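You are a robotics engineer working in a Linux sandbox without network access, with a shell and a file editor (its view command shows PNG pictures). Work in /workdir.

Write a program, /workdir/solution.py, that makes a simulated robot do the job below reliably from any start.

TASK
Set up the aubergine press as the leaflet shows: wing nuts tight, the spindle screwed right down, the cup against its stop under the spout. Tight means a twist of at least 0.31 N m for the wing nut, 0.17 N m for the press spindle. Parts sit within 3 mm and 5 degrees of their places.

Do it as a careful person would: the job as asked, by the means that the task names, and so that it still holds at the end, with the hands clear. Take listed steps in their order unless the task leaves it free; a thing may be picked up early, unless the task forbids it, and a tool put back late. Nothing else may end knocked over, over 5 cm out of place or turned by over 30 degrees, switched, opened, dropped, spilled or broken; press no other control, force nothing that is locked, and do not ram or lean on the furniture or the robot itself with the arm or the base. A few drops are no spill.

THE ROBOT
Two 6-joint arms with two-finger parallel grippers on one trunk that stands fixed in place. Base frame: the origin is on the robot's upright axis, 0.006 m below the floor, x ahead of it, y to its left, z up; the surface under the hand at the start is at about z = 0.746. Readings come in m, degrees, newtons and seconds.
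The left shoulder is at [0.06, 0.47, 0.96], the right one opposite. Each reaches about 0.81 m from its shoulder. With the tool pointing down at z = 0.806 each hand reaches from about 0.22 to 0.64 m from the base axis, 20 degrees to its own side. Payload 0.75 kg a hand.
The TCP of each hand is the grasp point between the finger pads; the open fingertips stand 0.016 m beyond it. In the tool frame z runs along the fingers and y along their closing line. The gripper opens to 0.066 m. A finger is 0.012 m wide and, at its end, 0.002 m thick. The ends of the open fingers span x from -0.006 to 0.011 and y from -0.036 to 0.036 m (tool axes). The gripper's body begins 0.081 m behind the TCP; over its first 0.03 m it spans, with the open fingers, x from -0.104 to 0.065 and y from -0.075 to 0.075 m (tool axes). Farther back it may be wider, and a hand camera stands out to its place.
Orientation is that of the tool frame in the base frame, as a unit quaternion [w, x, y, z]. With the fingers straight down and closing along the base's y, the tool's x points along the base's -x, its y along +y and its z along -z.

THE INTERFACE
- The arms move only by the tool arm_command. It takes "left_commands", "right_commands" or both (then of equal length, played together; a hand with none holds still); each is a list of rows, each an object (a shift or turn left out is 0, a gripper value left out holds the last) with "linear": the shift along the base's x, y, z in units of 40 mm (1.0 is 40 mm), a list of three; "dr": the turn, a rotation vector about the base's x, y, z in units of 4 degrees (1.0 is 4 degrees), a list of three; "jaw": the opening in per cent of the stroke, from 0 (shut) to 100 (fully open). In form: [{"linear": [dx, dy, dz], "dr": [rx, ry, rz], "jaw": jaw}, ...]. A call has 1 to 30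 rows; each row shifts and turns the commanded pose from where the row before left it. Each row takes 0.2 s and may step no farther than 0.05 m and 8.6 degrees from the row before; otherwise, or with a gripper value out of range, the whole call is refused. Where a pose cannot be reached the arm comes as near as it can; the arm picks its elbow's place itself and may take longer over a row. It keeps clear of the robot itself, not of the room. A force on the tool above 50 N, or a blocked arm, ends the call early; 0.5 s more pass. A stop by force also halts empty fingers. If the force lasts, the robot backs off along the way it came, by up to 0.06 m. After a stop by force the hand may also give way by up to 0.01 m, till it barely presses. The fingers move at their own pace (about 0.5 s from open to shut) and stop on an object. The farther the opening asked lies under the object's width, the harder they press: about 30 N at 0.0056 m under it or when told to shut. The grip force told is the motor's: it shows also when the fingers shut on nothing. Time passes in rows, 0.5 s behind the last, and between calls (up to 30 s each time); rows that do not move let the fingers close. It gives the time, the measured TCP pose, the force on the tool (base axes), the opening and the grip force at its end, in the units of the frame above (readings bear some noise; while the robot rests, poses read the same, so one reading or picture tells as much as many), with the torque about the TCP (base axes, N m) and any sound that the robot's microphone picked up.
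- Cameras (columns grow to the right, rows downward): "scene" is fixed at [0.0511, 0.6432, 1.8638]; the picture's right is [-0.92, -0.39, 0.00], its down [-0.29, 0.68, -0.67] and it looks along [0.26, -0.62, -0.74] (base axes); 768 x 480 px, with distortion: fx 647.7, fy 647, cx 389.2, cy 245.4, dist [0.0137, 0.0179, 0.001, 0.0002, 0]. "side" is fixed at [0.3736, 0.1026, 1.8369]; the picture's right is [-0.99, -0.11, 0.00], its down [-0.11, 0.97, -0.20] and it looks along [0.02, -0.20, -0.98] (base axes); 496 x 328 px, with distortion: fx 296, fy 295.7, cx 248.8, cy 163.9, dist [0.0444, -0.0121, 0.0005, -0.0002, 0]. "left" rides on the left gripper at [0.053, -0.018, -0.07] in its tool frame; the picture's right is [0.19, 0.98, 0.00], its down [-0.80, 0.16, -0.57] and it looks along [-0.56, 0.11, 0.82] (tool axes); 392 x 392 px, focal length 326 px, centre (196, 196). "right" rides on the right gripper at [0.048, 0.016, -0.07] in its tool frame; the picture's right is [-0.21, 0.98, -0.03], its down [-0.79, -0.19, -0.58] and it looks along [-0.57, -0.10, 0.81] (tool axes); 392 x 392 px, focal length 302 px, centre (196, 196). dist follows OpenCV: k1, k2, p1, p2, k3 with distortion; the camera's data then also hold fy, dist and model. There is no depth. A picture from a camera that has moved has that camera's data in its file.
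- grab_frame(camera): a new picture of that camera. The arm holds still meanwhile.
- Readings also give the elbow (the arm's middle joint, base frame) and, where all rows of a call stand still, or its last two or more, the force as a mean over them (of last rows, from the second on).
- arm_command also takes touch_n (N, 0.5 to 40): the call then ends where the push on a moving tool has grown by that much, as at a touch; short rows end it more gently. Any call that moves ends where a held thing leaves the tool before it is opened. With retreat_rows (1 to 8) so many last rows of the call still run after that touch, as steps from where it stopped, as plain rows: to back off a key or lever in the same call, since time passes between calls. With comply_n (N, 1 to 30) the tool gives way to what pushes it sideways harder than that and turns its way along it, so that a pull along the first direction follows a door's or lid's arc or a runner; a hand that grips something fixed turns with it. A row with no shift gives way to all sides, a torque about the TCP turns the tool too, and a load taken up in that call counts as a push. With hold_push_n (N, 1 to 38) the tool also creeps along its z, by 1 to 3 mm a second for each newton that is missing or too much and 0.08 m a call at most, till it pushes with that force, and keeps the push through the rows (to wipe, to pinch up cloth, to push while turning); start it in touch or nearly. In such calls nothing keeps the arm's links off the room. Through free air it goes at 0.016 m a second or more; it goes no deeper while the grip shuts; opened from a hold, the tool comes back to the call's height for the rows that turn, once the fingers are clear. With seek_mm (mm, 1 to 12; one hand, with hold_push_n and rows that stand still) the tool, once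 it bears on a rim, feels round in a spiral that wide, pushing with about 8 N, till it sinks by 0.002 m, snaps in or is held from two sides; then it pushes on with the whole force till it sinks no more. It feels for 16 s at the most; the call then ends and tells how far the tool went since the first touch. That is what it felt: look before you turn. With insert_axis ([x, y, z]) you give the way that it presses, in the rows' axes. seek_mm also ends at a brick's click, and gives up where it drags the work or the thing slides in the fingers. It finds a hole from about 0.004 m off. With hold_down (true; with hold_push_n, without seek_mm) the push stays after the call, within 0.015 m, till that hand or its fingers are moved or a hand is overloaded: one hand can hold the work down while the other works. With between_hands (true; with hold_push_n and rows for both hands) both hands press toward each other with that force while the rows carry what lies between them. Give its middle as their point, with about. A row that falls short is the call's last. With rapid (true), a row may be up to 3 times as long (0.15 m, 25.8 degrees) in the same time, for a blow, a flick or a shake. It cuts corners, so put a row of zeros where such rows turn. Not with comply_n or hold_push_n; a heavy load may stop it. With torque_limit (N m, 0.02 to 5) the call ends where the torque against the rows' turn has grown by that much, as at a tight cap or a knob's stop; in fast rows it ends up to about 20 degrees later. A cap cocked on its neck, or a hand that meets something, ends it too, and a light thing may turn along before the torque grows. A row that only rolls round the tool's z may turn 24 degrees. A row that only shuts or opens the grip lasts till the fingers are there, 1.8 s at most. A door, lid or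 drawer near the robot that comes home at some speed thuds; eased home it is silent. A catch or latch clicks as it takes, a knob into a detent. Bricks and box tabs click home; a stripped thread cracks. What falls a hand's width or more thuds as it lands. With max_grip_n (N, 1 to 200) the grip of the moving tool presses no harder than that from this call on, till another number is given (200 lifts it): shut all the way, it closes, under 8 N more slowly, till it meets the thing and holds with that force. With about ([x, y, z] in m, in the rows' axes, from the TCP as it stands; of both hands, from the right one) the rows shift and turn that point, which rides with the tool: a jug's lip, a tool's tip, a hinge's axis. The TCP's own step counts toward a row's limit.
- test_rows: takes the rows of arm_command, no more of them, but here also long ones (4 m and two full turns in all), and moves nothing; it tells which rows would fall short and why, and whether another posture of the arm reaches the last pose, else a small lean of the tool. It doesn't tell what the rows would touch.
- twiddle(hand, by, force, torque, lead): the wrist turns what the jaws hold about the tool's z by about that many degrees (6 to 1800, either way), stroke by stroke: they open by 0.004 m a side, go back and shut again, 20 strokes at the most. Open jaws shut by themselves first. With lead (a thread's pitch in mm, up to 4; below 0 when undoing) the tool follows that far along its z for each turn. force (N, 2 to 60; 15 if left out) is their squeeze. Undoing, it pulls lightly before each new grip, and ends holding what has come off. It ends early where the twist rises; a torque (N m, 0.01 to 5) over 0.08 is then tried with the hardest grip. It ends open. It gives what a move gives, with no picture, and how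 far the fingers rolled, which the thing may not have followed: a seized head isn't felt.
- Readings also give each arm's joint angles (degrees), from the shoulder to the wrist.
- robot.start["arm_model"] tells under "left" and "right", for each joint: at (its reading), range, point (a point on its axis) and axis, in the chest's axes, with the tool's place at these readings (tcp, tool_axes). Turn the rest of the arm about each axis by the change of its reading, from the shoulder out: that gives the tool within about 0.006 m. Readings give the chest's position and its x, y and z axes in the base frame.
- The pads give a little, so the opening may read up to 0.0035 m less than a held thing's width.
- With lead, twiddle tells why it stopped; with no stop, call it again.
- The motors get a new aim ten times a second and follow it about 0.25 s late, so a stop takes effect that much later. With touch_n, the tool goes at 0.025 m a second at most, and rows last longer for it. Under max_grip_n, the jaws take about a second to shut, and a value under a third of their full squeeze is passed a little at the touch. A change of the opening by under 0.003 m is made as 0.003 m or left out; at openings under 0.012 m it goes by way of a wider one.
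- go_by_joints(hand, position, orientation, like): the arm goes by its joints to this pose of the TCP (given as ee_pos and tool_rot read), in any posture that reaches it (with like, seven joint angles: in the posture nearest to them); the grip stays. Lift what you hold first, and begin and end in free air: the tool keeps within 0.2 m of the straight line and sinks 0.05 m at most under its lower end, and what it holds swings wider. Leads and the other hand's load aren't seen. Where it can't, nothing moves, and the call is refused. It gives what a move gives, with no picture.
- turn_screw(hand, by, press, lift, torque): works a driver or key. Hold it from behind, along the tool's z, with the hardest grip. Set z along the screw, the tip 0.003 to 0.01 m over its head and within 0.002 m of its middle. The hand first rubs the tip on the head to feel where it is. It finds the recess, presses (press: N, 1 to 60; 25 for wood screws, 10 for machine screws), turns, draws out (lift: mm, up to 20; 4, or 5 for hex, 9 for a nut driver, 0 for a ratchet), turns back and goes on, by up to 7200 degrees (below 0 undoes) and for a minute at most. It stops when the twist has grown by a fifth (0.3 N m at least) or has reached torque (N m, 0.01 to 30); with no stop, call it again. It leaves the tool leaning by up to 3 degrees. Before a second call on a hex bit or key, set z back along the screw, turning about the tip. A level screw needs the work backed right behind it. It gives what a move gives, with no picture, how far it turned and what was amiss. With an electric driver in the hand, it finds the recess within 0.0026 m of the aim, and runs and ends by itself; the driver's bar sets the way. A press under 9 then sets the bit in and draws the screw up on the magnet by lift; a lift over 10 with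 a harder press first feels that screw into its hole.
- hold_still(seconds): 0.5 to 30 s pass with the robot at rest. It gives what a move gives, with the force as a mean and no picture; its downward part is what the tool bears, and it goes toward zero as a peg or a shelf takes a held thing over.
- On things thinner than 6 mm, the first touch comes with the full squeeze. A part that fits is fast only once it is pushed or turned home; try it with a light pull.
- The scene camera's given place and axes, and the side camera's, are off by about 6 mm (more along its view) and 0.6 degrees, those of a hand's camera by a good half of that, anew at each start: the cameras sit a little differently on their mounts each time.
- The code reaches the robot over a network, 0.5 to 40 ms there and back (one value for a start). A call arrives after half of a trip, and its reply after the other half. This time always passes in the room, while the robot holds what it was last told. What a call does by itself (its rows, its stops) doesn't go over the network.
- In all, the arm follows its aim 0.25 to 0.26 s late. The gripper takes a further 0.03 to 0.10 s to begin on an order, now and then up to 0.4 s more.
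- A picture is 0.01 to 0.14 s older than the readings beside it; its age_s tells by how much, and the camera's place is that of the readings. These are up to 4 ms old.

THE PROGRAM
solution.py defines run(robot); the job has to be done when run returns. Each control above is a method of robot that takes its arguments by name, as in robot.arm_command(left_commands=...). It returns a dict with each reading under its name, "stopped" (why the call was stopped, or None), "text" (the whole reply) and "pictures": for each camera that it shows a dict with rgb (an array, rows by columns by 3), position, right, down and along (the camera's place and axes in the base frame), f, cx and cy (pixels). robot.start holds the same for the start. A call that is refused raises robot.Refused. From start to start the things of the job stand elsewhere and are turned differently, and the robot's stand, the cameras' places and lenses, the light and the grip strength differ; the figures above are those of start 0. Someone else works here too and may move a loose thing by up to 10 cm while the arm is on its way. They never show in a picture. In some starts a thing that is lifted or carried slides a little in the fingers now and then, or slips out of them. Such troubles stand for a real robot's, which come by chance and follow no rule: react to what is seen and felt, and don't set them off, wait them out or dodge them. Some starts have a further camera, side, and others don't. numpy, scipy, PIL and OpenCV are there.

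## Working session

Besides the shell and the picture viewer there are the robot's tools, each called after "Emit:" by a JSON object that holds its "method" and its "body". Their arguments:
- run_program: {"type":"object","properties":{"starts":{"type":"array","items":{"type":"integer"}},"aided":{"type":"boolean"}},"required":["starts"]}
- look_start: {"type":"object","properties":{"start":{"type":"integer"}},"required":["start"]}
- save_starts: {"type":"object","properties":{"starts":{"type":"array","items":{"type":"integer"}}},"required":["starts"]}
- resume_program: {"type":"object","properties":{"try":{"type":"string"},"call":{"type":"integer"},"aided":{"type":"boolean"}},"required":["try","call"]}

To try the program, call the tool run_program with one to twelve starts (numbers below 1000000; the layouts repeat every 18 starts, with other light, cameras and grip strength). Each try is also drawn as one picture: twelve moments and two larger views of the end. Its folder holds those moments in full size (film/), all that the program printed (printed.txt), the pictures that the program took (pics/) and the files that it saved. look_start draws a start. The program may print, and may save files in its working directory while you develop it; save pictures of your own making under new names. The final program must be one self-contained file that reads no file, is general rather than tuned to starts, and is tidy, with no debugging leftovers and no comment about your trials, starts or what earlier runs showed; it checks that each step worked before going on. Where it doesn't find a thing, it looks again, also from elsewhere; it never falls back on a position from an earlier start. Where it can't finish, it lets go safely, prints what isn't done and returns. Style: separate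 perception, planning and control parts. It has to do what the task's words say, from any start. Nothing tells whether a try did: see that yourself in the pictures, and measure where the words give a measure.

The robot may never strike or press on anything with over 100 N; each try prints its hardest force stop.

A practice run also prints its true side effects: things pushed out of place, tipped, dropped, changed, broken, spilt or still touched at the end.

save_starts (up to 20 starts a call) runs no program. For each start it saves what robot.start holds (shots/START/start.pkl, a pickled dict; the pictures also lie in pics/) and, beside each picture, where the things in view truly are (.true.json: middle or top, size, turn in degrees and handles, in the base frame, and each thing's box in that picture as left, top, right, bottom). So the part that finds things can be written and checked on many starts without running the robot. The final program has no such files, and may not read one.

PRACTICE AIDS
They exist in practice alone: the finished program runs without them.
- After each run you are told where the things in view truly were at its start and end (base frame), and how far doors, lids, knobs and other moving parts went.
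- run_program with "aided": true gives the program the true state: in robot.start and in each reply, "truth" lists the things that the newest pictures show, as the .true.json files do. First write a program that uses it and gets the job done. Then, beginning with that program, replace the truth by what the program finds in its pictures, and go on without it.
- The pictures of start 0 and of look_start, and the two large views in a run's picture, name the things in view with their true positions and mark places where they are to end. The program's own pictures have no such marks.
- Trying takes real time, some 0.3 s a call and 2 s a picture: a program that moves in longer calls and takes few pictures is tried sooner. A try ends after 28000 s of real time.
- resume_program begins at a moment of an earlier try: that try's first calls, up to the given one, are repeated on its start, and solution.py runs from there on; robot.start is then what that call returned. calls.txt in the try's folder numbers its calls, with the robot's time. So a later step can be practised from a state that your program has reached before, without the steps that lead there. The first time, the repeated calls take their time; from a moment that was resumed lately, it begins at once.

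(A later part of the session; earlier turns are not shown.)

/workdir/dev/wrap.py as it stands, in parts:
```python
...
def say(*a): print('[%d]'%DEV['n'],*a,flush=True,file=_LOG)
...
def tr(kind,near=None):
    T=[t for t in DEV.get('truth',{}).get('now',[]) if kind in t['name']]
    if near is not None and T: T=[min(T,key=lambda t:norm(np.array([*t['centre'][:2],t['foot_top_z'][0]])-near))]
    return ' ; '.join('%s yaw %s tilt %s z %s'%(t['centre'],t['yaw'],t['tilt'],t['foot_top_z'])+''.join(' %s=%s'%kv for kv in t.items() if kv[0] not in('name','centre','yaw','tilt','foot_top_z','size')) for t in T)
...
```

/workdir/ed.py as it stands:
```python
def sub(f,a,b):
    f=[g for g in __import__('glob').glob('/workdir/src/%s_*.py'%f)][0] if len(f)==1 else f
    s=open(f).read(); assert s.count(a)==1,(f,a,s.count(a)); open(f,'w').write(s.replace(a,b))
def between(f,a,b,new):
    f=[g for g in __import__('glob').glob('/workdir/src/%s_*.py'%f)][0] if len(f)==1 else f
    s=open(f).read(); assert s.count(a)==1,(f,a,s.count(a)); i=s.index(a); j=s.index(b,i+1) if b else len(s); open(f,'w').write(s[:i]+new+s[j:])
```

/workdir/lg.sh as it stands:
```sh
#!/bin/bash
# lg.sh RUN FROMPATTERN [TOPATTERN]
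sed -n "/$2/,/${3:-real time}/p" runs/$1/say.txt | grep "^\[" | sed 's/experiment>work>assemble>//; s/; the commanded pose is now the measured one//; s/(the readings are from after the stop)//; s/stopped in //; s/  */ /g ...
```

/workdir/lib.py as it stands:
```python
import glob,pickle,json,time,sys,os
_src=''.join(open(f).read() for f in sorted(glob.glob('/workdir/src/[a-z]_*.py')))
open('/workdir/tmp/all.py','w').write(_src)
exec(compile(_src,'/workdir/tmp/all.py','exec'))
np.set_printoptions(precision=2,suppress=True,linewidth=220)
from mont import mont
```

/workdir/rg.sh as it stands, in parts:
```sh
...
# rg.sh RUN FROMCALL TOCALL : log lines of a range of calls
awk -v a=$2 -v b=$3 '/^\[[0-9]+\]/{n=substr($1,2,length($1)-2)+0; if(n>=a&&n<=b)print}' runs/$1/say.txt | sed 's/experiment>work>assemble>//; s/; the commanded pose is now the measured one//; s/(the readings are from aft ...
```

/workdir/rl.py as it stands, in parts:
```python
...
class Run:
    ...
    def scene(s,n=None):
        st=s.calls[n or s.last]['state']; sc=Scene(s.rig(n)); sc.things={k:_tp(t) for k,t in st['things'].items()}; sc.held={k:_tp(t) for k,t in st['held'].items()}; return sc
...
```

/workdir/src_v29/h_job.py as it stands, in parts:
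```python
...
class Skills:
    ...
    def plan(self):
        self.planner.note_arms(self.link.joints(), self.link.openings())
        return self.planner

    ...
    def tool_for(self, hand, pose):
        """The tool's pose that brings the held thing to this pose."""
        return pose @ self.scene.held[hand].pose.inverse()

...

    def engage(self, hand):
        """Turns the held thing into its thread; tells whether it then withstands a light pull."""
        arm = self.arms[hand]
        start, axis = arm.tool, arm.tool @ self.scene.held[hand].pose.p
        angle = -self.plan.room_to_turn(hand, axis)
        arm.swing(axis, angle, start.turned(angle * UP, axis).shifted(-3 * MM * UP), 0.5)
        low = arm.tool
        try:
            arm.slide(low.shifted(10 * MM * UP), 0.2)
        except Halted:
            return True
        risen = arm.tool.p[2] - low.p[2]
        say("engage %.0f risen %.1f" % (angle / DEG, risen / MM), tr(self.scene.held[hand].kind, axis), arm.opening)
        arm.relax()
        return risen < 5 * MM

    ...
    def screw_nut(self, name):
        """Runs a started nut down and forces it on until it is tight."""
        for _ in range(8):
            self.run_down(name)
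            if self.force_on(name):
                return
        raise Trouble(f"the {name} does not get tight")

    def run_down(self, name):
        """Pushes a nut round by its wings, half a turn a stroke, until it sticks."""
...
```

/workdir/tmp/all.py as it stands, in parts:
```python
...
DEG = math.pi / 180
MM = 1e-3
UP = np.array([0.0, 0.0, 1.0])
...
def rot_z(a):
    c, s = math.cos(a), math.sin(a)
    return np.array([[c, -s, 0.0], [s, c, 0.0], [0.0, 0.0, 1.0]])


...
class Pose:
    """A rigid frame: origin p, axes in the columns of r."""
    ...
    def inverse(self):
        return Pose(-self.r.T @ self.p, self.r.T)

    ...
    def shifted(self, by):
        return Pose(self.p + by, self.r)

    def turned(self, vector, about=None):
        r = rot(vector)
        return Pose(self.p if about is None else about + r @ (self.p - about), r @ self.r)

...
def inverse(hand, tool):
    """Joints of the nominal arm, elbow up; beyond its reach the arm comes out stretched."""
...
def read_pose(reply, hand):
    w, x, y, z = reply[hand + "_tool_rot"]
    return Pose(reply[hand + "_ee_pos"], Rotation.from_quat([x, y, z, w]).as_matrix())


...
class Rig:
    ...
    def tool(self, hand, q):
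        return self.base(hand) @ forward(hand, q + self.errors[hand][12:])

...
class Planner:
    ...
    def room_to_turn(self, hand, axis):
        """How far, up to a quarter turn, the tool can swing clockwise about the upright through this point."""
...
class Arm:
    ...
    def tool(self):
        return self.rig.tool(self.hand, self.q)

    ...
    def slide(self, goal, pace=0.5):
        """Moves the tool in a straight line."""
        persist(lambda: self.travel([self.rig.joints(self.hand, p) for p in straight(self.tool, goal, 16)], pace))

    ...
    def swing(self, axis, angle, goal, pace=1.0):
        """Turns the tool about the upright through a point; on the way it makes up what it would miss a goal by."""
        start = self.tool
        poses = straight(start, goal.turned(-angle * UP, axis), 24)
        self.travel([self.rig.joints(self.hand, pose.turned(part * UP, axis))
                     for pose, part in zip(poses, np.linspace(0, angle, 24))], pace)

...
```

```bash
cd /workdir && ./lg.sh 029_start35 "===== first nut" "===== second nut" | grep -v "fit#" | cut -c1-170 | head -150
```

```text
[368] ===== first nut clock 696
[368] deal [2.72 2.49]
[368] LEG first nut left 0.46 lean 34 cant 0 ((0, 0, 8.5), 0)
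[382] opening 16.6 for 17.5
[383] load 0.0 [0.567, 0.286, 0.777] yaw -88.0 tilt 0 z [0.766, 0.788]
[402] left 0.4 [0.569, 0.072, 0.938] yaw -31.0 tilt 0 z [0.927, 0.949]
[404] engage -45 risen 0.3 [0.569, 0.072, 0.938] yaw -75.0 tilt 0 z [0.927, 0.949] 0.0166
[415] CHECK first nut [-0.13 -0.19 0.17] tilt 0.3 [0.569, 0.072, 0.938] yaw -75.0 tilt 0 z [0.927, 0.949]
[415] STANCE left [ 36. -37.8] -38
[418] STROKE 160 [570.2 73.9 927.55] 104 [0.569, 0.072, 0.938] yaw -75.0 tilt 0 z [0.927, 0.949]
[422] sweep 143 drag 1.0 [18.07 13.42] yaw -75.0 6
[423] sweep 131 drag 1.0 [14.01 15.27] yaw -87.0 9
[424] sweep 113 drag 1.6 [14.93 12. ] yaw -106.0 9
[425] sweep 96 drag 1.7 [15.53 9.68] yaw -124.0 17
[426] sweep 79 drag 1.9 [16.37 13.78] yaw -141.0 6
[427] sweep 55 drag 2.2 [17.02 14.59] yaw -165.0 5
[428] sweep 35 drag 1.9 [16.8 12.82] yaw 178.0 7
[429] sweep 16 drag 1.9 [16.12 13.77] yaw 161.0 8
[433] STROKE 217 [570.18 73.88 927.34] 161 [0.569, 0.072, 0.937] yaw 160.0 tilt 0 z [0.926, 0.949]
[437] sweep 195 drag 1.0 [15.63 12.24] yaw 149.0 19
[438] sweep 171 drag 1.0 [15.31 16.12] yaw 136.0 24
[439] sweep 151 drag 1.0 [16.68 13.18] yaw 117.0 12
[440] sweep 138 drag 1.1 [15.4 13.89] yaw 102.0 7
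[441] sweep 118 drag 1.6 [15.16 14.67] yaw 79.0 t 8
[442] sweep 98 drag 1.6 [16.91 14.4 ] yaw 58.0 t 4
[443] sweep 76 drag 1.6 [15.37 17.75] yaw 37.0 t 5
[444] sweep 53 drag 1.4 [15.54 18.9 ] yaw 20.0 t 6
[445] sweep 33 drag 1.2 [15.05 12.72] yaw -5.0 t 12
[446] sweep 17 drag 1.2 [17.02 13.36] yaw -20.0 6
[450] STROKE 216 [569.95 74.19 926.91] 161 [0.569, 0.072, 0.937] yaw -20.0 tilt 0 z [0.926, 0.948]
[454] sweep 194 drag 1.0 [15.99 14.15] yaw -29.0 13
[455] sweep 172 drag 1.0 [15.41 12.9 ] yaw -45.0 4
[456] sweep 152 drag 1.0 [15.3 12.62] yaw -63.0 10
[457] sweep 144 drag 1.0 [13.29 13.54] yaw -71.0 17
[458] sweep 128 drag 1.9 [15.58 13.73] yaw -91.0 4
[459] sweep 107 drag 2.3 [17.42 11.26] yaw -112.0 15
[460] sweep 86 drag 2.1 [17.31 12.84] yaw -132.0 13
[461] sweep 65 drag 2.1 [17.15 12.81] yaw -153.0 14
[462] sweep 49 drag 2.0 [16.28 11.4 ] yaw -169.0 20
[463] sweep 27 drag 2.3 [15.17 11.49] yaw 172.0 15
[464] sweep 9 drag 2.1 [15.18 11.81] yaw 153.0 24
[468] STROKE 207 [569.67 74.39 926.28] 151 [0.569, 0.072, 0.936] yaw 152.0 tilt 0 z [0.925, 0.947]
[472] sweep 182 drag 1.0 [14.6 15.5] yaw 144.0 24
[473] sweep 161 drag 1.0 [17.08 13.34] yaw 125.0 6
[474] sweep 154 drag 1.0 [15.39 13.83] yaw 120.0 10
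[475] sweep 145 drag 2.0 [15.33 14.14] yaw 110.0 5
[476] sweep 123 drag 2.8 [15.59 13.52] yaw 85.0 t 12
[477] sweep 103 drag 2.7 [16. 13.06] yaw 65.0 t 13
[478] sweep 79 drag 2.6 [15.33 12.83] yaw 41.0 t 6
[479] sweep 54 drag 2.3 [15.44 14.17] yaw 17.0 t 8
[480] sweep 37 drag 2.0 [16.03 12.62] yaw 1.0 ti 12
[481] sweep 17 drag 2.3 [16.2 13.29] yaw -17.0 8
[485] STROKE 217 [569.49 74.35 925.81] 161 [0.569, 0.072, 0.936] yaw -19.0 tilt 0 z [0.924, 0.947]
[489] sweep 192 drag 1.0 [15.67 11.88] yaw -31.0 9
[490] sweep 171 drag 1.0 [15.95 13.44] yaw -45.0 9
[491] sweep 154 drag 1.0 [15.7 14.04] yaw -58.0 14
[492] sweep 145 drag 1.3 [14.28 13.59] yaw -68.0 10
[493] sweep 136 drag 2.1 [15.05 13.38] yaw -79.0 2
[494] sweep 106 drag 2.9 [17.32 16.03] yaw -110.0 6
[495] sweep 82 drag 2.2 [16.04 14.75] yaw -136.0 7
[496] sweep 59 drag 1.8 [16.99 14.25] yaw -159.0 6
[497] sweep 38 drag 1.6 [16.12 13.51] yaw -180.0 6
[498] sweep 20 drag 1.5 [16.48 12.71] yaw 166.0 10
[499] sweep 10 drag 1.7 [16.2 12.63] yaw 155.0 12
[503] STROKE 210 [569.5 74.42 925.22] 155 [0.569, 0.072, 0.935] yaw 154.0 tilt 0 z [0.924, 0.946]
[507] sweep 183 drag 1.0 [14.54 16.35] yaw 145.0 23
[508] sweep 159 drag 1.0 [15.99 14.15] yaw 127.0 12
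[509] sweep 154 drag 1.0 [14.61 15.33] yaw 123.0 6
[510] sweep 138 drag 2.1 [15.04 14.47] yaw 104.0 9
[511] sweep 119 drag 2.4 [15.91 13.61] yaw 82.0 t 10
[512] sweep 102 drag 2.4 [16.36 11.15] yaw 65.0 t 21
[513] sweep 82 drag 2.7 [15.52 12.42] yaw 46.0 t 14
[514] sweep 61 drag 2.7 [16.42 14.24] yaw 24.0 t 6
[515] sweep 41 drag 2.6 [15.63 14.12] yaw 5.0 ti 9
[516] sweep 15 drag 2.6 [16.63 16.91] yaw -18.0 8
[520] STROKE 216 [569.32 74.58 924.68] 160 [0.569, 0.072, 0.934] yaw -20.0 tilt 0 z [0.923, 0.946]
[524] sweep 203 drag 1.0 [17.49 10.6 ] yaw -23.0 9
[525] sweep 186 drag 1.3 [16.6 11.32] yaw -35.0 9
[526] sweep 158 drag 1.6 [16.19 11.71] yaw -57.0 9
[527] sweep 147 drag 1.0 [14.74 13.13] yaw -66.0 5
[528] sweep 131 drag 1.7 [13.51 14.64] yaw -83.0 15
[529] sweep 107 drag 1.9 [12.99 17.4 ] yaw -105.0 7
[530] sweep 85 drag 1.7 [12.08 17.71] yaw -123.0 12
[531] sweep 55 drag 1.5 [11.78 18.53] yaw -145.0 12
[538] CRANK left lean 32 wing 100 from heading, 71 from radial 33 [0.569, 0.072, 0.934] yaw -147.0 tilt 0 z [0.923, 0.945]
[543] press 0 N: 8 r 18.7 z 13.9 yaw -147.0 twist 0.00 roll -0.01 [ 8. 3. -5.] [ 0.02 -0.07 -0.12 -0.19 0.05 0.13]
[544] press 2 N: 4 r 18.9 z 15.0 yaw -147.0 twist -0.00 roll 0.00 [-5. -3. -0.] [ 0.17 0.01 -0.07 0.03 0.01 -0.35]
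[545] press 4 N: -6 r 16.1 z 16.2 yaw -150.0 twist 0.03 roll -0.06 [4. 2. 4.] [ 0.2 1.4 -0.26 -0.1 0.21 -0.18]
[546] press 6 N: -16 r 17.4 z 14.9 yaw -160.0 twist 0.07 roll -0.14 [10. 5. 1.] [ 0.44 1.23 -0.17 0.11 -0.33 -0.33]
[547] press 8 N: -35 r 16.9 z 16.5 yaw 178.0 twist 0.00 roll -0.00 [9. 5. 1.] [ 0.65 1.24 -0.16 0.33 -0.01 -0.29]
[549] TWIST 0.03 True
[552] STANCE left [ 36. -37.78] -38
[555] STROKE 202 [569.19 74.38 924.13] 146 [0.569, 0.072, 0.934] yaw 146.0 tilt 0 z [0.922, 0.945]
[559] sweep 174 drag 1.0 [16.72 10.81] yaw 136.0 8
[560] sweep 155 drag 1.0 [16.58 11.73] yaw 120.0 8
[561] sweep 141 drag 1.0 [14.47 13.06] yaw 108.0 13
[562] sweep 124 drag 1.5 [14.1 14.63] yaw 88.0 t 15
[563] sweep 100 drag 1.7 [16.58 16.05] yaw 65.0 t 7
[564] sweep 79 drag 1.4 [17.15 16.62] yaw 44.0 t 7
[565] sweep 59 drag 1.4 [16.18 14.59] yaw 22.0 t 7
[566] sweep 40 drag 1.3 [16.82 13.04] yaw 5.0 ti 7
[567] sweep 23 drag 1.4 [16.05 11.73] yaw -12.0 12
[568] sweep 11 drag 1.7 [15.3 13.18] yaw -23.0 7
[572] STROKE 210 [568.75 74.95 923.44] 155 [0.569, 0.072, 0.933] yaw -25.0 tilt 0 z [0.922, 0.944]
[576] sweep 190 drag 1.0 [15.73 11.64] yaw -32.0 14
[577] sweep 167 drag 1.0 [17.12 11.81] yaw -49.0 9
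[578] sweep 149 drag 1.0 [14.68 13.68] yaw -62.0 12
[579] sweep 142 drag 1.2 [15.14 13.65] yaw -70.0 7
[580] sweep 119 drag 2.1 [16.43 13.86] yaw -96.0 8
[581] sweep 98 drag 1.9 [15.91 13.32] yaw -116.0 9
[582] sweep 77 drag 1.8 [16.43 12.21] yaw -137.0 7
[583] sweep 59 drag 1.8 [16.47 13.4 ] yaw -156.0 10
[584] sweep 42 drag 1.9 [16.83 13.74] yaw -173.0 10
[585] sweep 19 drag 2.1 [16.58 13.94] yaw 166.0 6
[586] sweep 8 drag 1.9 [17. 14.77] yaw 155.0 5
[590] STROKE 210 [568.79 74.55 923.06] 154 [0.569, 0.072, 0.932] yaw 155.0 tilt 0 z [0.921, 0.944]
[594] sweep 187 drag 1.0 [16.5 13.28] yaw 149.0 11
[595] sweep 161 drag 1.0 [16.56 12.55] yaw 126.0 3
[596] sweep 145 drag 1.0 [14.29 14.1 ] yaw 114.0 15
[597] sweep 129 drag 1.4 [14.53 13.91] yaw 96.0 t 10
[598] sweep 109 drag 1.6 [15.65 12.86] yaw 75.0 t 8
[599] sweep 93 drag 1.6 [16.79 11.21] yaw 59.0 t 17
[600] sweep 73 drag 2.0 [16.12 13.47] yaw 38.0 t 7
[601] sweep 56 drag 1.9 [16.05 9.61] yaw 21.0 t 19
[602] sweep 37 drag 2.2 [15.59 13.7 ] yaw 2.0 ti 8
[603] sweep 13 drag 2.2 [15.78 12.73] yaw -22.0 15
[607] STROKE 213 [568.83 74.56 922.67] 158 [0.569, 0.072, 0.932] yaw -22.0 tilt 0 z [0.921, 0.943]
[611] sweep 189 drag 1.0 [14.95 13.66] yaw -31.0 17
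[612] sweep 166 drag 1.0 [14.89 14.91] yaw -45.0 14
[613] sweep 154 drag 1.0 [17.35 13.67] yaw -59.0 3
[614] sweep 135 drag 1.5 [13.61 16.3 ] yaw -75.0 7
[615] sweep 119 drag 1.6 [11.94 16.92] yaw -86.0 12
[622] CRANK left lean 36 wing 152 from heading, 132 from radial 94 [0.569, 0.072, 0.932] yaw -86.0 tilt 0 z [0.92, 0.943]
[627] press 0 N: 6 r 18.3 z 14.0 yaw -86.0 twist -0.05 roll 0.09 [-0. 2. -4.] [-0.04 -0. 0.03 0.06 0.07 0.07]
[628] press 2 N: 0 r 19.4 z 14.0 yaw -86.0 twist 0.05 roll -0.09 [-0. 1. -1.] [-0.19 0. -0.15 -0.25 -0.1 -0.4 ]
[629] press 4 N: -15 r 21.5 z 15.3 yaw -98.0 twist -0.02 roll 0.03 [0. 1. 0.] [-0.28 -0.07 -0.02 -0.27 -0.42 0.22]
[630] press 6 N: -25 r 21.4 z 13.3 yaw -109.0 twist 0.09 roll -0.14 [23. -9. -2.] [-0.25 1.14 -0.16 -0.2 -0.73 -0.39]
[632] TWIST 0.04 True
[635] STANCE left [ 36. -37.8] -38
[638] STROKE 111 [569.62 74.25 921.85] 55 [0.569, 0.072, 0.931] yaw -126.0 tilt 0 z [0.92, 0.943]
[642] sweep 89 drag 1.0 [15.32 16.56] yaw -127.0 8
[643] sweep 72 drag 1.0 [16.97 13.29] yaw -146.0 7
[644] sweep 54 drag 1.2 [15.76 12.33] yaw -164.0 14
[645] sweep 36 drag 1.3 [16.08 12.33] yaw -180.0 9
[646] sweep 15 drag 1.5 [15.41 12.95] yaw 161.0 11
[650] STROKE 217 [569.44 74.52 921.74] 161 [0.569, 0.072, 0.931] yaw 161.0 tilt 0 z [0.92, 0.942]
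[654] sweep 196 drag 1.0 [16.51 11.19] yaw 151.0 9
[655] sweep 170 drag 1.0 [16.54 12.18] yaw 134.0 8
[656] sweep 154 drag 1.0 [16.19 12.3 ] yaw 119.0 2
[657] sweep 142 drag 1.3 [15.24 13.58] yaw 107.0 4
```

```bash
cd /workdir && cat rl.py; cat > tmp/s18.py <<'E'
from rl import *
np.set_printoptions(precision=2,suppress=True,linewidth=250)
R=Run('029_start18')
for n in list(range(1084,1136))+list(range(1234,1260)):
    c=R.calls[n]; T=[t for t in (c['reply'].get('truth') or []) if 'spindle' in t['name']]
    st=c['state']; s=''
    if 'right' in st['held'] and 'right_ee_pos' in c['reply']:
        rig=R.rig(n) if hasattr(R,'rig') and callable(R.rig) else None
        h=st['held']['right']; tool=rig.tool('right',inverse('right',read_pose(c['reply'],'right')))
        p=tool@Pose(h[1],h[2]); s='est %s axis %s tilt %.1f'%(p.p*1000,p.r[:2,2]/DEG,p.tilt/DEG)
    print(n,c['name'],c['where'][-40:],[(t['centre'],t['tilt'],t['yaw']) for t in T],s)
E
./py tmp/s18.py
```

```text
"""run-log loader"""
from lib import *
def _tp(t): return Thing(t[0],Pose(t[1],t[2]),t[3])
class Run:
    def __init__(s,d):
        s.d=d=sorted(glob.glob(f'/workdir/runs/{d}'))[-1]; L=pickle.load(open(d+'/log.pkl','rb'))
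        s.calls={c['n']:c for c in L['calls']}; s.fits=L['fits']; s.vi=L['views']; s.last=max(s.calls); s._v={}
        fs=[f for f in sorted(glob.glob(d+'/pics/*.png'),key=lambda f:int(os.path.basename(f).split('_')[0])) if not os.path.basename(f).startswith('000')]
        ns=[n for n,c in s.calls.items() if c['name']=='grab_frame']; s.files=dict(zip(ns[::-1],fs[::-1]))
    def rig(s,n=None):
        st=s.calls[n or s.last]['state']; r=Rig({'pictures':{}}); r.mounts={k:Pose(*m) for k,m in st['mounts'].items()}; r.errors={k:e.copy() for k,e in st['errors'].items()}; r.table=st['table']; return r
    def scene(s,n=None):
        st=s.calls[n or s.last]['state']; sc=Scene(s.rig(n)); sc.things={k:_tp(t) for k,t in st['things'].items()}; sc.held={k:_tp(t) for k,t in st['held'].items()}; return sc
    def reply(s,n):
        while 'left_ee_pos' not in s.calls[n]['reply']: n-=1
        return s.calls[n]['reply']
    def q(s,n,h): return inverse(h,read_pose(s.reply(n),h))
    def planner(s,n):
        sc=s.scene(n); p=Planner(sc.rig,sc); p.note_arms({h:s.q(n,h) for h in SIDE},{h:s.reply(n)[h+'_opening'] for h in SIDE}); return p
    def view(s,n,rig=None):
        name,j,o=s.vi[n]; pic={**s.calls[n]['reply']['pictures'][name],'rgb':cv2.imread(s.files[n])[...,::-1]}
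        v=(rig or s.rig()).view(name,pic,j,o); v.n=n; return v
    def views(s,a=0,b=10**9,rig=None): rig=rig or s.rig(); return [s.view(n,rig) for n in sorted(s.vi) if a<=n<=b]
    def truth(s,n,name=None):
        T=s.calls[n]['reply'].get('truth') or []
        return [t for t in T if name is None or name in t['name']]
    def show(s,ns,cols=4,sc=1.0,out='tmp/a.png'): mont([cv2.imread(s.files[n]) for n in ns if n in s.files],out,cols,sc,[str(n) for n in ns if n in s.files])
def crop(v,things,size=400,centre=None,rad=None,raw=False,dots=True,others=()):
    if centre is None:
        p=things[0].surface(); px=v.project(p); ok=v.contains(px,0); px=px[ok] if ok.any() else v.centre[None]+[[-190,-190],[190,190]]; lo,hi=px.min(0),px.max(0); c=(lo+hi)/2; h=(hi-lo).max()*0.6+6
    else: c=v.project(centre); h=rad*v.f/v.pose.local(centre)[2]
    k=size/2/h; M=np.array([[k,0,size/2-k*c[0]],[0,k,size/2-k*c[1]]])
    im=cv2.warpAffine(v.rgb[...,::-1],M,(size,size),flags=cv2.INTER_CUBIC)
    im=(255*np.clip(im*(0.8/np.percentile(v.rgb.max(-1),90)),0,1)**0.75).astype(np.uint8); out=[im.copy()] if raw else []
    for th in things if dots else []:
        p,_=th.outline(v.pose.p)
        for o in list(things)+list(others):
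            if o is not th and len(p): p=p[~o.hides(v.pose.p,p)]
        for q in v.project(p)*k+M[:,2]:
            if abs(q).max()<2000: cv2.circle(im,tuple((q*8).round().astype(int)),9,(0,255,0) if th is things[0] else (255,0,255),-1,cv2.LINE_AA,3)
    cv2.putText(im,'%s %s'%(getattr(v,'n',''),v.name),(3,14),0,0.45,(0,255,255),1)
    return out+[im]
def showfits(R,ids,size=320,cols=4,raw=False,full=False):
    ims=[]
    for i in ids:
        f=R.fits[i]; rig=R.rig(f['n']); th=_tp(f['thing'])
        for n in f['views']:
            v=R.view(n,rig); t=th.at(rig.tool(f['hand'],v.joints[f['hand']])@th.pose) if f['hand'] else th
            o=crop(v,[t],size,raw=raw,others=[_tp(o) for o in f['others']],**(dict(centre=v.pose@[0,0,1],rad=196/v.f) if full else {})); cv2.putText(o[-1],'#%d q%.2f'%(i,f['quality']),(3,30),0,0.45,(0,255,255),1); ims+=o
    mont(ims,'tmp/a.png',cols)
1084 arm_command ment>work>assemble>bring>take>grasp>jaws [([0.584, -0.49, 0.8], 0, -133.0)] est [ 585.78 -491.98  751.09] axis [0. 0.] tilt 0.0
1085 arm_command ift>slide>persist><lambda>>travel>follow [([0.585, -0.49, 0.849], 0, -133.0)] est [ 586.47 -491.79  800.26] axis [-0.26 -0.08] tilt 0.3
1086 grab_frame t>work>assemble>bring>hoist>view>picture [([0.585, -0.49, 0.849], 0, -133.0)] 
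1087 arm_command sert>move>persist><lambda>>travel>follow [([0.534, -0.169, 1.006], 2, -91.0)] est [ 532.8  -171.29  958.64] axis [-0.06  0.  ] tilt 0.1
1088 go_by_joints eriment>work>assemble>bring>insert>relax [([0.534, -0.169, 1.006], 2, -91.0)] est [ 533.03 -171.02  958.7 ] axis [-0.02 -0.1 ] tilt 0.1
1089 grab_frame semble>bring>insert>measure>view>picture [([0.534, -0.169, 1.006], 2, -91.0)] 
1090 arm_command look>move>persist><lambda>>travel>follow [([0.534, -0.169, 1.006], 2, -91.0)] est [ 533.03 -171.02  958.7 ] axis [-0.02 -0.1 ] tilt 0.1
1091 grab_frame e>bring>insert>measure>look>view>picture [([0.534, -0.169, 1.006], 2, -91.0)] 
1092 arm_command look>move>persist><lambda>>travel>follow [([0.534, -0.169, 1.006], 2, -91.0)] est [ 533.03 -171.02  958.7 ] axis [-0.02 -0.1 ] tilt 0.1
1093 grab_frame e>bring>insert>measure>look>view>picture [([0.534, -0.169, 1.006], 2, -91.0)] 
1094 arm_command park>move>persist><lambda>>travel>follow [([0.534, -0.169, 1.006], 2, -91.0)] est [ 533.03 -171.02  958.7 ] axis [-0.02 -0.1 ] tilt 0.1
1095 arm_command park>move>persist><lambda>>travel>follow [([0.534, -0.169, 1.006], 2, -91.0)] est [ 538.22 -170.55  958.3 ] axis [-3.15  0.05] tilt 3.2
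1096 arm_command ter>slide>persist><lambda>>travel>follow [([0.533, -0.17, 1.001], 1, -90.0)] est [ 534.26 -171.45  952.28] axis [0.07 0.1 ] tilt 0.1
1097 go_by_joints t>work>assemble>bring>insert>enter>relax [([0.533, -0.169, 1.0], 1, -90.0)] est [ 534.59 -171.23  952.18] axis [0.05 0.08] tilt 0.1
1098 arm_command >assemble>bring>insert>enter>lower>nudge [([0.533, -0.17, 0.995], 1, -91.0)] est [ 533.79 -171.65  947.37] axis [0.64 0.21] tilt 0.7
1099 arm_command >assemble>bring>insert>enter>lower>nudge [([0.533, -0.169, 0.992], 2, -91.0)] est [ 534.14 -171.43  943.9 ] axis [0.85 0.38] tilt 0.9
1100 arm_command >assemble>bring>insert>enter>lower>nudge [([0.535, -0.169, 0.988], 2, -91.0)] est [ 535.5  -170.69  940.29] axis [0.85 0.39] tilt 0.9
1101 arm_command >assemble>bring>insert>enter>lower>nudge [([0.535, -0.168, 0.987], 2, -91.0)] est [ 535.88 -170.17  938.79] axis [0.85 0.39] tilt 0.9
1102 arm_command >assemble>bring>insert>enter>lower>nudge [([0.534, -0.169, 0.982], 2, -91.0)] est [ 534.59 -171.24  934.45] axis [1.46 0.76] tilt 1.6
1103 arm_command >assemble>bring>insert>enter>lower>nudge [([0.535, -0.168, 0.981], 2, -91.0)] est [ 535.27 -170.72  932.85] axis [1.46 0.76] tilt 1.6
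1104 arm_command >assemble>bring>insert>enter>lower>nudge [([0.534, -0.169, 0.979], 4, -91.0)] est [ 535.51 -170.97  931.08] axis [1.43 0.87] tilt 1.7
1105 arm_command >assemble>bring>insert>enter>lower>nudge [([0.534, -0.169, 0.979], 4, -90.0)] est [ 535.5  -170.73  930.82] axis [1.43 0.84] tilt 1.7
1106 arm_command >assemble>bring>insert>enter>lower>nudge [([0.534, -0.169, 0.979], 4, -91.0)] est [ 535.62 -170.82  930.68] axis [1.42 0.9 ] tilt 1.7
1107 arm_command >assemble>bring>insert>enter>lower>nudge [([0.534, -0.169, 0.979], 4, -91.0)] est [ 536.17 -170.46  930.31] axis [1.27 1.  ] tilt 1.6
1108 arm_command >bring>insert>engage>swing>travel>follow [([0.534, -0.17, 0.979], 4, -150.0)] est [ 535.26 -171.59  930.45] axis [ 1.59 -0.52] tilt 1.7
1109 arm_command age>slide>persist><lambda>>travel>follow [([0.535, -0.17, 0.988], 4, -150.0)] est [ 535.99 -171.7   939.63] axis [ 1.51 -0.42] tilt 1.6
1110 go_by_joints >work>assemble>bring>insert>engage>relax [([0.535, -0.17, 0.986], 4, -150.0)] est [ 536.53 -171.34  938.42] axis [ 1.54 -0.39] tilt 1.6
1111 go_by_joints eriment>work>assemble>bring>insert>relax [([0.536, -0.17, 0.986], 4, -150.0)] est [ 536.8  -171.18  938.32] axis [ 1.55 -0.37] tilt 1.6
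1112 arm_command ert>slide>persist><lambda>>travel>follow [([0.536, -0.17, 1.009], 4, -150.0)] est [ 537.32 -171.18  960.83] axis [ 1.44 -0.38] tilt 1.5
1113 arm_command sert>move>persist><lambda>>travel>follow [([0.532, -0.17, 1.009], 2, -90.0)] est [ 533.86 -171.22  960.47] axis [ 0.04 -0.22] tilt 0.2
1114 go_by_joints eriment>work>assemble>bring>insert>relax [([0.532, -0.17, 1.009], 2, -90.0)] est [ 533.76 -171.12  960.38] axis [ 0.03 -0.22] tilt 0.2
1115 grab_frame semble>bring>insert>measure>view>picture [([0.532, -0.17, 1.009], 2, -90.0)] 
1116 arm_command look>move>persist><lambda>>travel>follow [([0.532, -0.17, 1.009], 2, -90.0)] est [ 533.76 -171.12  960.38] axis [ 0.03 -0.22] tilt 0.2
1117 grab_frame e>bring>insert>measure>look>view>picture [([0.532, -0.17, 1.009], 2, -90.0)] 
1118 arm_command look>move>persist><lambda>>travel>follow [([0.532, -0.17, 1.009], 2, -90.0)] est [ 533.76 -171.12  960.38] axis [ 0.03 -0.22] tilt 0.2
1119 grab_frame e>bring>insert>measure>look>view>picture [([0.532, -0.17, 1.009], 2, -90.0)] 
1120 arm_command park>move>persist><lambda>>travel>follow [([0.531, -0.17, 1.009], 2, -90.0)] est [ 533.76 -171.12  960.38] axis [ 0.03 -0.22] tilt 0.2
1121 arm_command park>move>persist><lambda>>travel>follow [([0.532, -0.17, 1.009], 2, -90.0)] est [ 532.61 -172.05  960.15] axis [1.01 0.52] tilt 1.1
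1122 arm_command ter>slide>persist><lambda>>travel>follow [([0.532, -0.169, 1.0], 1, -90.0)] est [ 533.8  -170.7   951.88] axis [0.25 0.14] tilt 0.3
1123 go_by_joints t>work>assemble>bring>insert>enter>relax [([0.532, -0.169, 0.999], 1, -90.0)] est [ 534.08 -170.58  950.18] axis [0.25 0.14] tilt 0.3
1124 arm_command >assemble>bring>insert>enter>lower>nudge [([0.532, -0.168, 0.997], 1, -89.0)] est [ 533.93 -170.1   949.26] axis [0.21 0.22] tilt 0.3
1125 arm_command >assemble>bring>insert>enter>lower>nudge [([0.532, -0.169, 0.993], 2, -90.0)] est [ 533.85 -170.95  944.27] axis [0.85 0.24] tilt 0.9
1126 arm_command >assemble>bring>insert>enter>lower>nudge [([0.534, -0.169, 0.991], 2, -90.0)] est [ 535.57 -170.99  942.42] axis [0.65 0.47] tilt 0.8
1127 arm_command >assemble>bring>insert>enter>lower>nudge [([0.534, -0.169, 0.986], 2, -90.0)] est [ 535.05 -170.69  938.03] axis [1.14 0.53] tilt 1.3
1128 arm_command >assemble>bring>insert>enter>lower>nudge [([0.534, -0.168, 0.985], 2, -90.0)] est [ 535.76 -170.04  936.18] axis [1.17 0.45] tilt 1.3
1129 arm_command >assemble>bring>insert>enter>lower>nudge [([0.534, -0.169, 0.98], 3, -90.0)] est [ 534.56 -171.61  931.28] axis [1.85 1.  ] tilt 2.1
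1130 arm_command >assemble>bring>insert>enter>lower>nudge [([0.534, -0.169, 0.979], 3, -90.0)] est [ 534.6  -171.28  930.12] axis [1.83 1.11] tilt 2.1
1131 arm_command >assemble>bring>insert>enter>lower>nudge [([0.534, -0.169, 0.979], 3, -90.0)] est [ 534.61 -171.01  930.09] axis [1.88 0.95] tilt 2.1
1132 arm_command >assemble>bring>insert>enter>lower>nudge [([0.534, -0.169, 0.979], 3, -90.0)] est [ 534.78 -171.18  930.03] axis [1.84 1.05] tilt 2.1
1133 arm_command >assemble>bring>insert>enter>lower>nudge [([0.534, -0.169, 0.979], 3, -90.0)] est [ 534.88 -171.08  929.93] axis [1.84 1.05] tilt 2.1
1134 arm_command >bring>insert>engage>swing>travel>follow [([0.534, -0.17, 0.979], 3, -155.0)] est [ 534.06 -170.88  929.88] axis [ 1.49 -1.16] tilt 1.9
1135 arm_command age>slide>persist><lambda>>travel>follow [([0.534, -0.17, 0.987], 3, -155.0)] est [ 534.51 -170.43  938.45] axis [ 1.4  -1.17] tilt 1.8
1234 arm_command ment>work>assemble>bring>take>grasp>jaws [([0.584, -0.489, 0.8], 6, -133.0)] est [ 584.52 -491.18  751.13] axis [ 2.6  -0.46] tilt 2.6
1235 arm_command ift>slide>persist><lambda>>travel>follow [([0.585, -0.489, 0.849], 6, -133.0)] est [ 584.78 -490.63  800.45] axis [ 2.7  -0.66] tilt 2.8
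1236 grab_frame t>work>assemble>bring>hoist>view>picture [([0.585, -0.489, 0.849], 6, -133.0)] 
1237 arm_command sert>move>persist><lambda>>travel>follow [([0.535, -0.171, 1.008], 2, -92.0)] est [ 533.72 -172.85  960.7 ] axis [0.15 0.05] tilt 0.2
1238 go_by_joints eriment>work>assemble>bring>insert>relax [([0.535, -0.171, 1.008], 2, -92.0)] est [ 534.04 -173.3   960.76] axis [0.01 0.09] tilt 0.1
1239 grab_frame semble>bring>insert>measure>view>picture [([0.535, -0.171, 1.008], 2, -92.0)] 
1240 arm_command look>move>persist><lambda>>travel>follow [([0.535, -0.171, 1.008], 2, -92.0)] est [ 534.04 -173.3   960.76] axis [0.01 0.09] tilt 0.1
1241 arm_command look>move>persist><lambda>>travel>follow [([0.535, -0.171, 1.008], 2, -92.0)] est [ 534.04 -173.3   960.76] axis [0.01 0.09] tilt 0.1
1242 grab_frame e>bring>insert>measure>look>view>picture [([0.535, -0.171, 1.008], 2, -92.0)] 
1243 arm_command look>move>persist><lambda>>travel>follow [([0.535, -0.171, 1.008], 2, -92.0)] est [ 534.04 -173.3   960.76] axis [0.01 0.09] tilt 0.1
1244 grab_frame e>bring>insert>measure>look>view>picture [([0.535, -0.171, 1.008], 2, -92.0)] 
1245 arm_command park>move>persist><lambda>>travel>follow [([0.535, -0.171, 1.008], 2, -92.0)] est [ 538.27 -172.85  959.9 ] axis [-1.93  0.11] tilt 1.9
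1246 arm_command ter>slide>persist><lambda>>travel>follow [([0.533, -0.169, 1.002], 0, -91.0)] est [ 534.73 -170.23  953.54] axis [-0.05 -0.38] tilt 0.4
1247 go_by_joints t>work>assemble>bring>insert>enter>relax [([0.533, -0.169, 1.003], 0, -91.0)] est [ 535.3  -169.92  953.86] axis [-0.16 -0.44] tilt 0.5
1248 arm_command assemble>bring>insert>enter>settle>nudge [([0.532, -0.17, 1.0], 1, -91.0)] est [ 534.57 -171.21  951.41] axis [-0.07  0.05] tilt 0.1
1249 arm_command >assemble>bring>insert>enter>lower>nudge [([0.533, -0.17, 0.999], 1, -91.0)] est [ 534.84 -171.24  950.22] axis [ 0.07 -0.01] tilt 0.1
1250 arm_command >assemble>bring>insert>enter>lower>nudge [([0.533, -0.17, 0.995], 1, -92.0)] est [ 534.77 -171.39  946.33] axis [0.42 0.14] tilt 0.4
1251 arm_command >assemble>bring>insert>enter>lower>nudge [([0.534, -0.169, 0.994], 1, -92.0)] est [ 535.32 -170.88  945.48] axis [0.43 0.03] tilt 0.4
1252 arm_command >assemble>bring>insert>enter>lower>nudge [([0.534, -0.169, 0.985], 2, -92.0)] est [ 534.94 -171.17  936.51] axis [1.14 0.57] tilt 1.3
1253 arm_command >assemble>bring>insert>enter>lower>nudge [([0.534, -0.169, 0.98], 2, -92.0)] est [ 535.05 -171.09  931.67] axis [1.57 0.81] tilt 1.8
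1254 arm_command >assemble>bring>insert>enter>lower>nudge [([0.534, -0.169, 0.978], 3, -92.0)] est [ 534.9  -170.45  929.82] axis [1.71 0.74] tilt 1.9
1255 arm_command >assemble>bring>insert>enter>lower>nudge [([0.533, -0.169, 0.977], 0, -92.0)] est [ 532.67 -171.98  929.03] axis [2.25 0.99] tilt 2.5
1256 arm_command >assemble>bring>insert>enter>lower>nudge [([0.533, -0.169, 0.977], 0, -92.0)] est [ 533.04 -171.81  928.94] axis [2.14 0.96] tilt 2.3
1257 arm_command >assemble>bring>insert>enter>lower>nudge [([0.533, -0.169, 0.977], 0, -92.0)] est [ 533.08 -171.69  928.79] axis [2.17 0.89] tilt 2.3
1258 arm_command >bring>insert>engage>swing>travel>follow [([0.533, -0.169, 0.977], 0, -151.0)] est [ 532.56 -169.89  928.4 ] axis [ 1.64 -1.49] tilt 2.2
1259 arm_command age>slide>persist><lambda>>travel>follow [([0.533, -0.169, 0.977], 0, -152.0)] est [ 531.36 -169.54  928.7 ] axis [ 2.42 -1.54] tilt 2.9
```

```bash
cd /workdir && for d in runs/02[2-9]_start*; do [ -f $d/say.txt ] && echo $d $(grep "engage\|===== spindle" $d/say.txt | grep -v STOPPED | awk '{if($2=="=====")printf("| SP "); else printf("%s(t%s) ",$5,$12)}'); done
```

```text
runs/022_start18
runs/022_start21 0.6(t0) 0.3(t0) | SP 0.3(t0)
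runs/022_start22 2.0(t0) 0.3(t0) | SP 0.2(t0)
runs/022_start24 0.5(t0) 0.3(t0) | SP 0.5(t0)
runs/022_start26 1.3(t0) 0.2(t0) | SP -0.1(t0)
runs/022_start28 0.3(t0) 0.3(t0) | SP 0.2(t0)
runs/022_start34
runs/022_start35 0.3(t0) 0.2(t0) | SP 0.4(t0)
runs/023_start28
runs/024_start28
runs/025_start28
runs/026_start28
runs/027_start28
runs/028_start28
runs/029_start18 0.2(t0) 0.9(t0) | SP 9.2(t4) 8.6(t3) 6.7(t3) 9.1(t3) 0.3(t0)
runs/029_start19 0.3(t0) 0.2(t0) | SP 0.2(t0)
runs/029_start20 0.3(t0) 0.3(t0) | SP 0.5(t0)
runs/029_start23 0.4(t0) 0.1(t0) | SP -0.0(t0)
runs/029_start25 0.8(t0) 0.2(t0) | SP 9.2(t3) 9.0(t3) 6.7(t3) 0.1(t0)
runs/029_start26 2.4(t0) 0.0(t0) | SP 7.6(t4) 0.3(t0)
runs/029_start34 0.1(t0) 0.1(t0) | SP 0.2(t0)
runs/029_start35 0.3(t0) 0.3(t0) | SP 0.3(t0)
```

```bash
cd /workdir && grep -c "" src/h_job.py && diff -rq src src_v29; cat > tmp/e1.py <<'E'
from ed import *
between('h','''    def engage(self, hand):''','''        low = arm.tool
''','''    def engage(self, hand):
        """Rights the held thing and turns it into its thread; tells whether it then withstands a light pull."""
        arm = self.arms[hand]
        now = arm.tool @ self.scene.held[hand].pose
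        upright = self.tool_for(hand, Pose(now.p, rot_z(now.yaw)))
        if now.tilt > 1 * DEG:
            arm.slide(upright.shifted(-1.5 * MM * UP), 0.2)
            say("righted from %.1f to %.1f" % (now.tilt / DEG, (arm.tool @ self.scene.held[hand].pose).tilt / DEG), tr(self.scene.held[hand].kind, now.p))
        angle = -self.plan.room_to_turn(hand, now.p)
        arm.swing(now.p, angle, upright.turned(angle * UP, now.p).shifted(-3 * MM * UP), 0.5)
''')
sub('h','tr(self.scene.held[hand].kind, axis), arm.opening','tr(self.scene.held[hand].kind, now.p), arm.opening')
sub('h','''        for _ in range(8):
            self.run_down(name)''','''        for _ in range(20):
            self.run_down(name)''')
E
./py tmp/e1.py; grep -H "STOPPED" runs/0*/say.txt | grep -iv "force on the tool\|blocked" | sed 's/experiment>work>assemble>//' | cut -c1-260
```

```text
455
runs/014_start0/say.txt:[599] STOPPED stopped in row 9 (left hand): the held thing left the tool; the commanded pose is now the measured one bring>take>lift>slide>travel>follow
runs/014_start0/say.txt:[706] STOPPED stopped in row 8 (right hand): the held thing left the tool; the commanded pose is now the measured one bring>insert>engage>slide>travel>follow
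runs/014_start10/say.txt:[1007] STOPPED stopped in row 27 (right hand): the held thing left the tool; the commanded pose is now the measured one tighten>screw_down>stroke>swing>travel>follow
runs/014_start11/say.txt:[524] STOPPED stopped in row 30 (left hand): the torque grew by the amount asked; the commanded pose is now the measured one tighten>screw_down>stroke>swing>travel>follow
runs/014_start11/say.txt:[645] STOPPED stopped in row 12 (left hand): the torque grew by the amount asked; the commanded pose is now the measured one tighten>screw_down>stroke>swing>travel>follow
runs/014_start11/say.txt:[1014] STOPPED stopped in row 4 (right hand): the torque grew by the amount asked; the commanded pose is now the measured one tighten>screw_down>stroke>swing>travel>follow
runs/014_start11/say.txt:[1076] STOPPED stopped in row 9 (right hand): the torque grew by the amount asked; the commanded pose is now the measured one tighten>screw_down>stroke>swing>travel>follow
runs/014_start11/say.txt:[1245] STOPPED stopped in row 8 (right hand): the torque grew by the amount asked; the commanded pose is now the measured one tighten>screw_down>stroke>swing>travel>follow
runs/014_start16/say.txt:[225] STOPPED stopped in row 10 (right hand): the held thing left the tool; the commanded pose is now the measured one bring>take>lift>slide>travel>follow
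runs/014_start6/say.txt:[347] STOPPED stopped in row 6 (right hand): the held thing left the tool; the commanded pose is now the measured one bring>insert>move>travel>follow
runs/014_start6/say.txt:[896] STOPPED stopped in row 7 (left hand): the held thing left the tool; the commanded pose is now the measured one tighten>screw_down>stroke>swing>travel>follow
runs/014_start6/say.txt:[1246] STOPPED stopped in row 23 (right hand): the torque grew by the amount asked; the commanded pose is now the measured one tighten>screw_down>stroke>swing>travel>follow
runs/014_start6/say.txt:[1262] STOPPED stopped in row 20 (right hand): the torque grew by the amount asked; the commanded pose is now the measured one tighten>screw_down>stroke>swing>travel>follow
runs/014_start6/say.txt:[1335] STOPPED stopped in row 4 (right hand): the torque grew by the amount asked; the commanded pose is now the measured one tighten>screw_down>stroke>swing>travel>follow
runs/014_start6/say.txt:[1525] STOPPED stopped in row 9 (right hand): the torque grew by the amount asked; the commanded pose is now the measured one tighten>screw_down>stroke>swing>travel>follow
runs/014_start9/say.txt:[960] STOPPED stopped in row 4 (right hand): the held thing left the tool; the commanded pose is now the measured one tighten>screw_down>stroke>swing>travel>follow
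runs/014_start9/say.txt:[984] STOPPED stopped in row 5 (right hand): the torque grew by the amount asked; the commanded pose is now the measured one tighten>screw_down>stroke>swing>travel>follow
runs/014_start9/say.txt:[1207] STOPPED stopped in row 17 (right hand): the torque grew by the amount asked; the commanded pose is now the measured one tighten>screw_down>stroke>swing>travel>follow
runs/014_start9/say.txt:[1232] STOPPED stopped in row 18 (right hand): the torque grew by the amount asked; the commanded pose is now the measured one tighten>screw_down>stroke>swing>travel>follow
runs/014_start9/say.txt:[1303] STOPPED stopped in row 13 (right hand): the torque grew by the amount asked; the commanded pose is now the measured one tighten>screw_down>stroke>swing>travel>follow
runs/022_start22/say.txt:[1816] STOPPED stopped in row 8 (left hand): the held thing left the tool; the commanded pose is now the measured one bring>insert>move>persist><lambda>>travel>follow
runs/022_start28/say.txt:[72] STOPPED stopped in row 11 (left hand): the held thing left the tool; the commanded pose is now the measured one bring>take>lift>slide>persist><lambda>>travel>follow
runs/029_start19/say.txt:[389] STOPPED stopped in row 7 (left hand): the held thing left the tool; the commanded pose is now the measured one bring>insert>move>persist><lambda>>travel>follow
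runs/029_start19/say.txt:[419] STOPPED stopped in row 11 (left hand): the held thing left the tool; the commanded pose is now the measured one bring>hoist>lift>slide>persist><lambda>>travel>follow
runs/029_start25/say.txt:[382] STOPPED stopped in row 6 (right hand): the held thing left the tool; the commanded pose is now the measured one bring>insert>move>persist><lambda>>travel>follow
```

```bash
cd /workdir && ls runs | wc -l && ls runs | tail -20 && cat runs/029_start19/printed.txt | head; ls runs/029_start19; du -sh runs; df -h /workdir | tail -1
```

```text
68
022_start22
022_start24
022_start26
022_start28
022_start34
022_start35
023_start28
024_start28
025_start28
026_start28
027_start28
028_start28
029_start18
029_start19
029_start20
029_start23
029_start25
029_start26
029_start34
029_start35
DONE
calls.txt
film
film.png
log.pkl
pics
printed.txt
say.txt
solution.py
2.6G	runs
/dev/vda        252G  4.2G   77G   6% /
```

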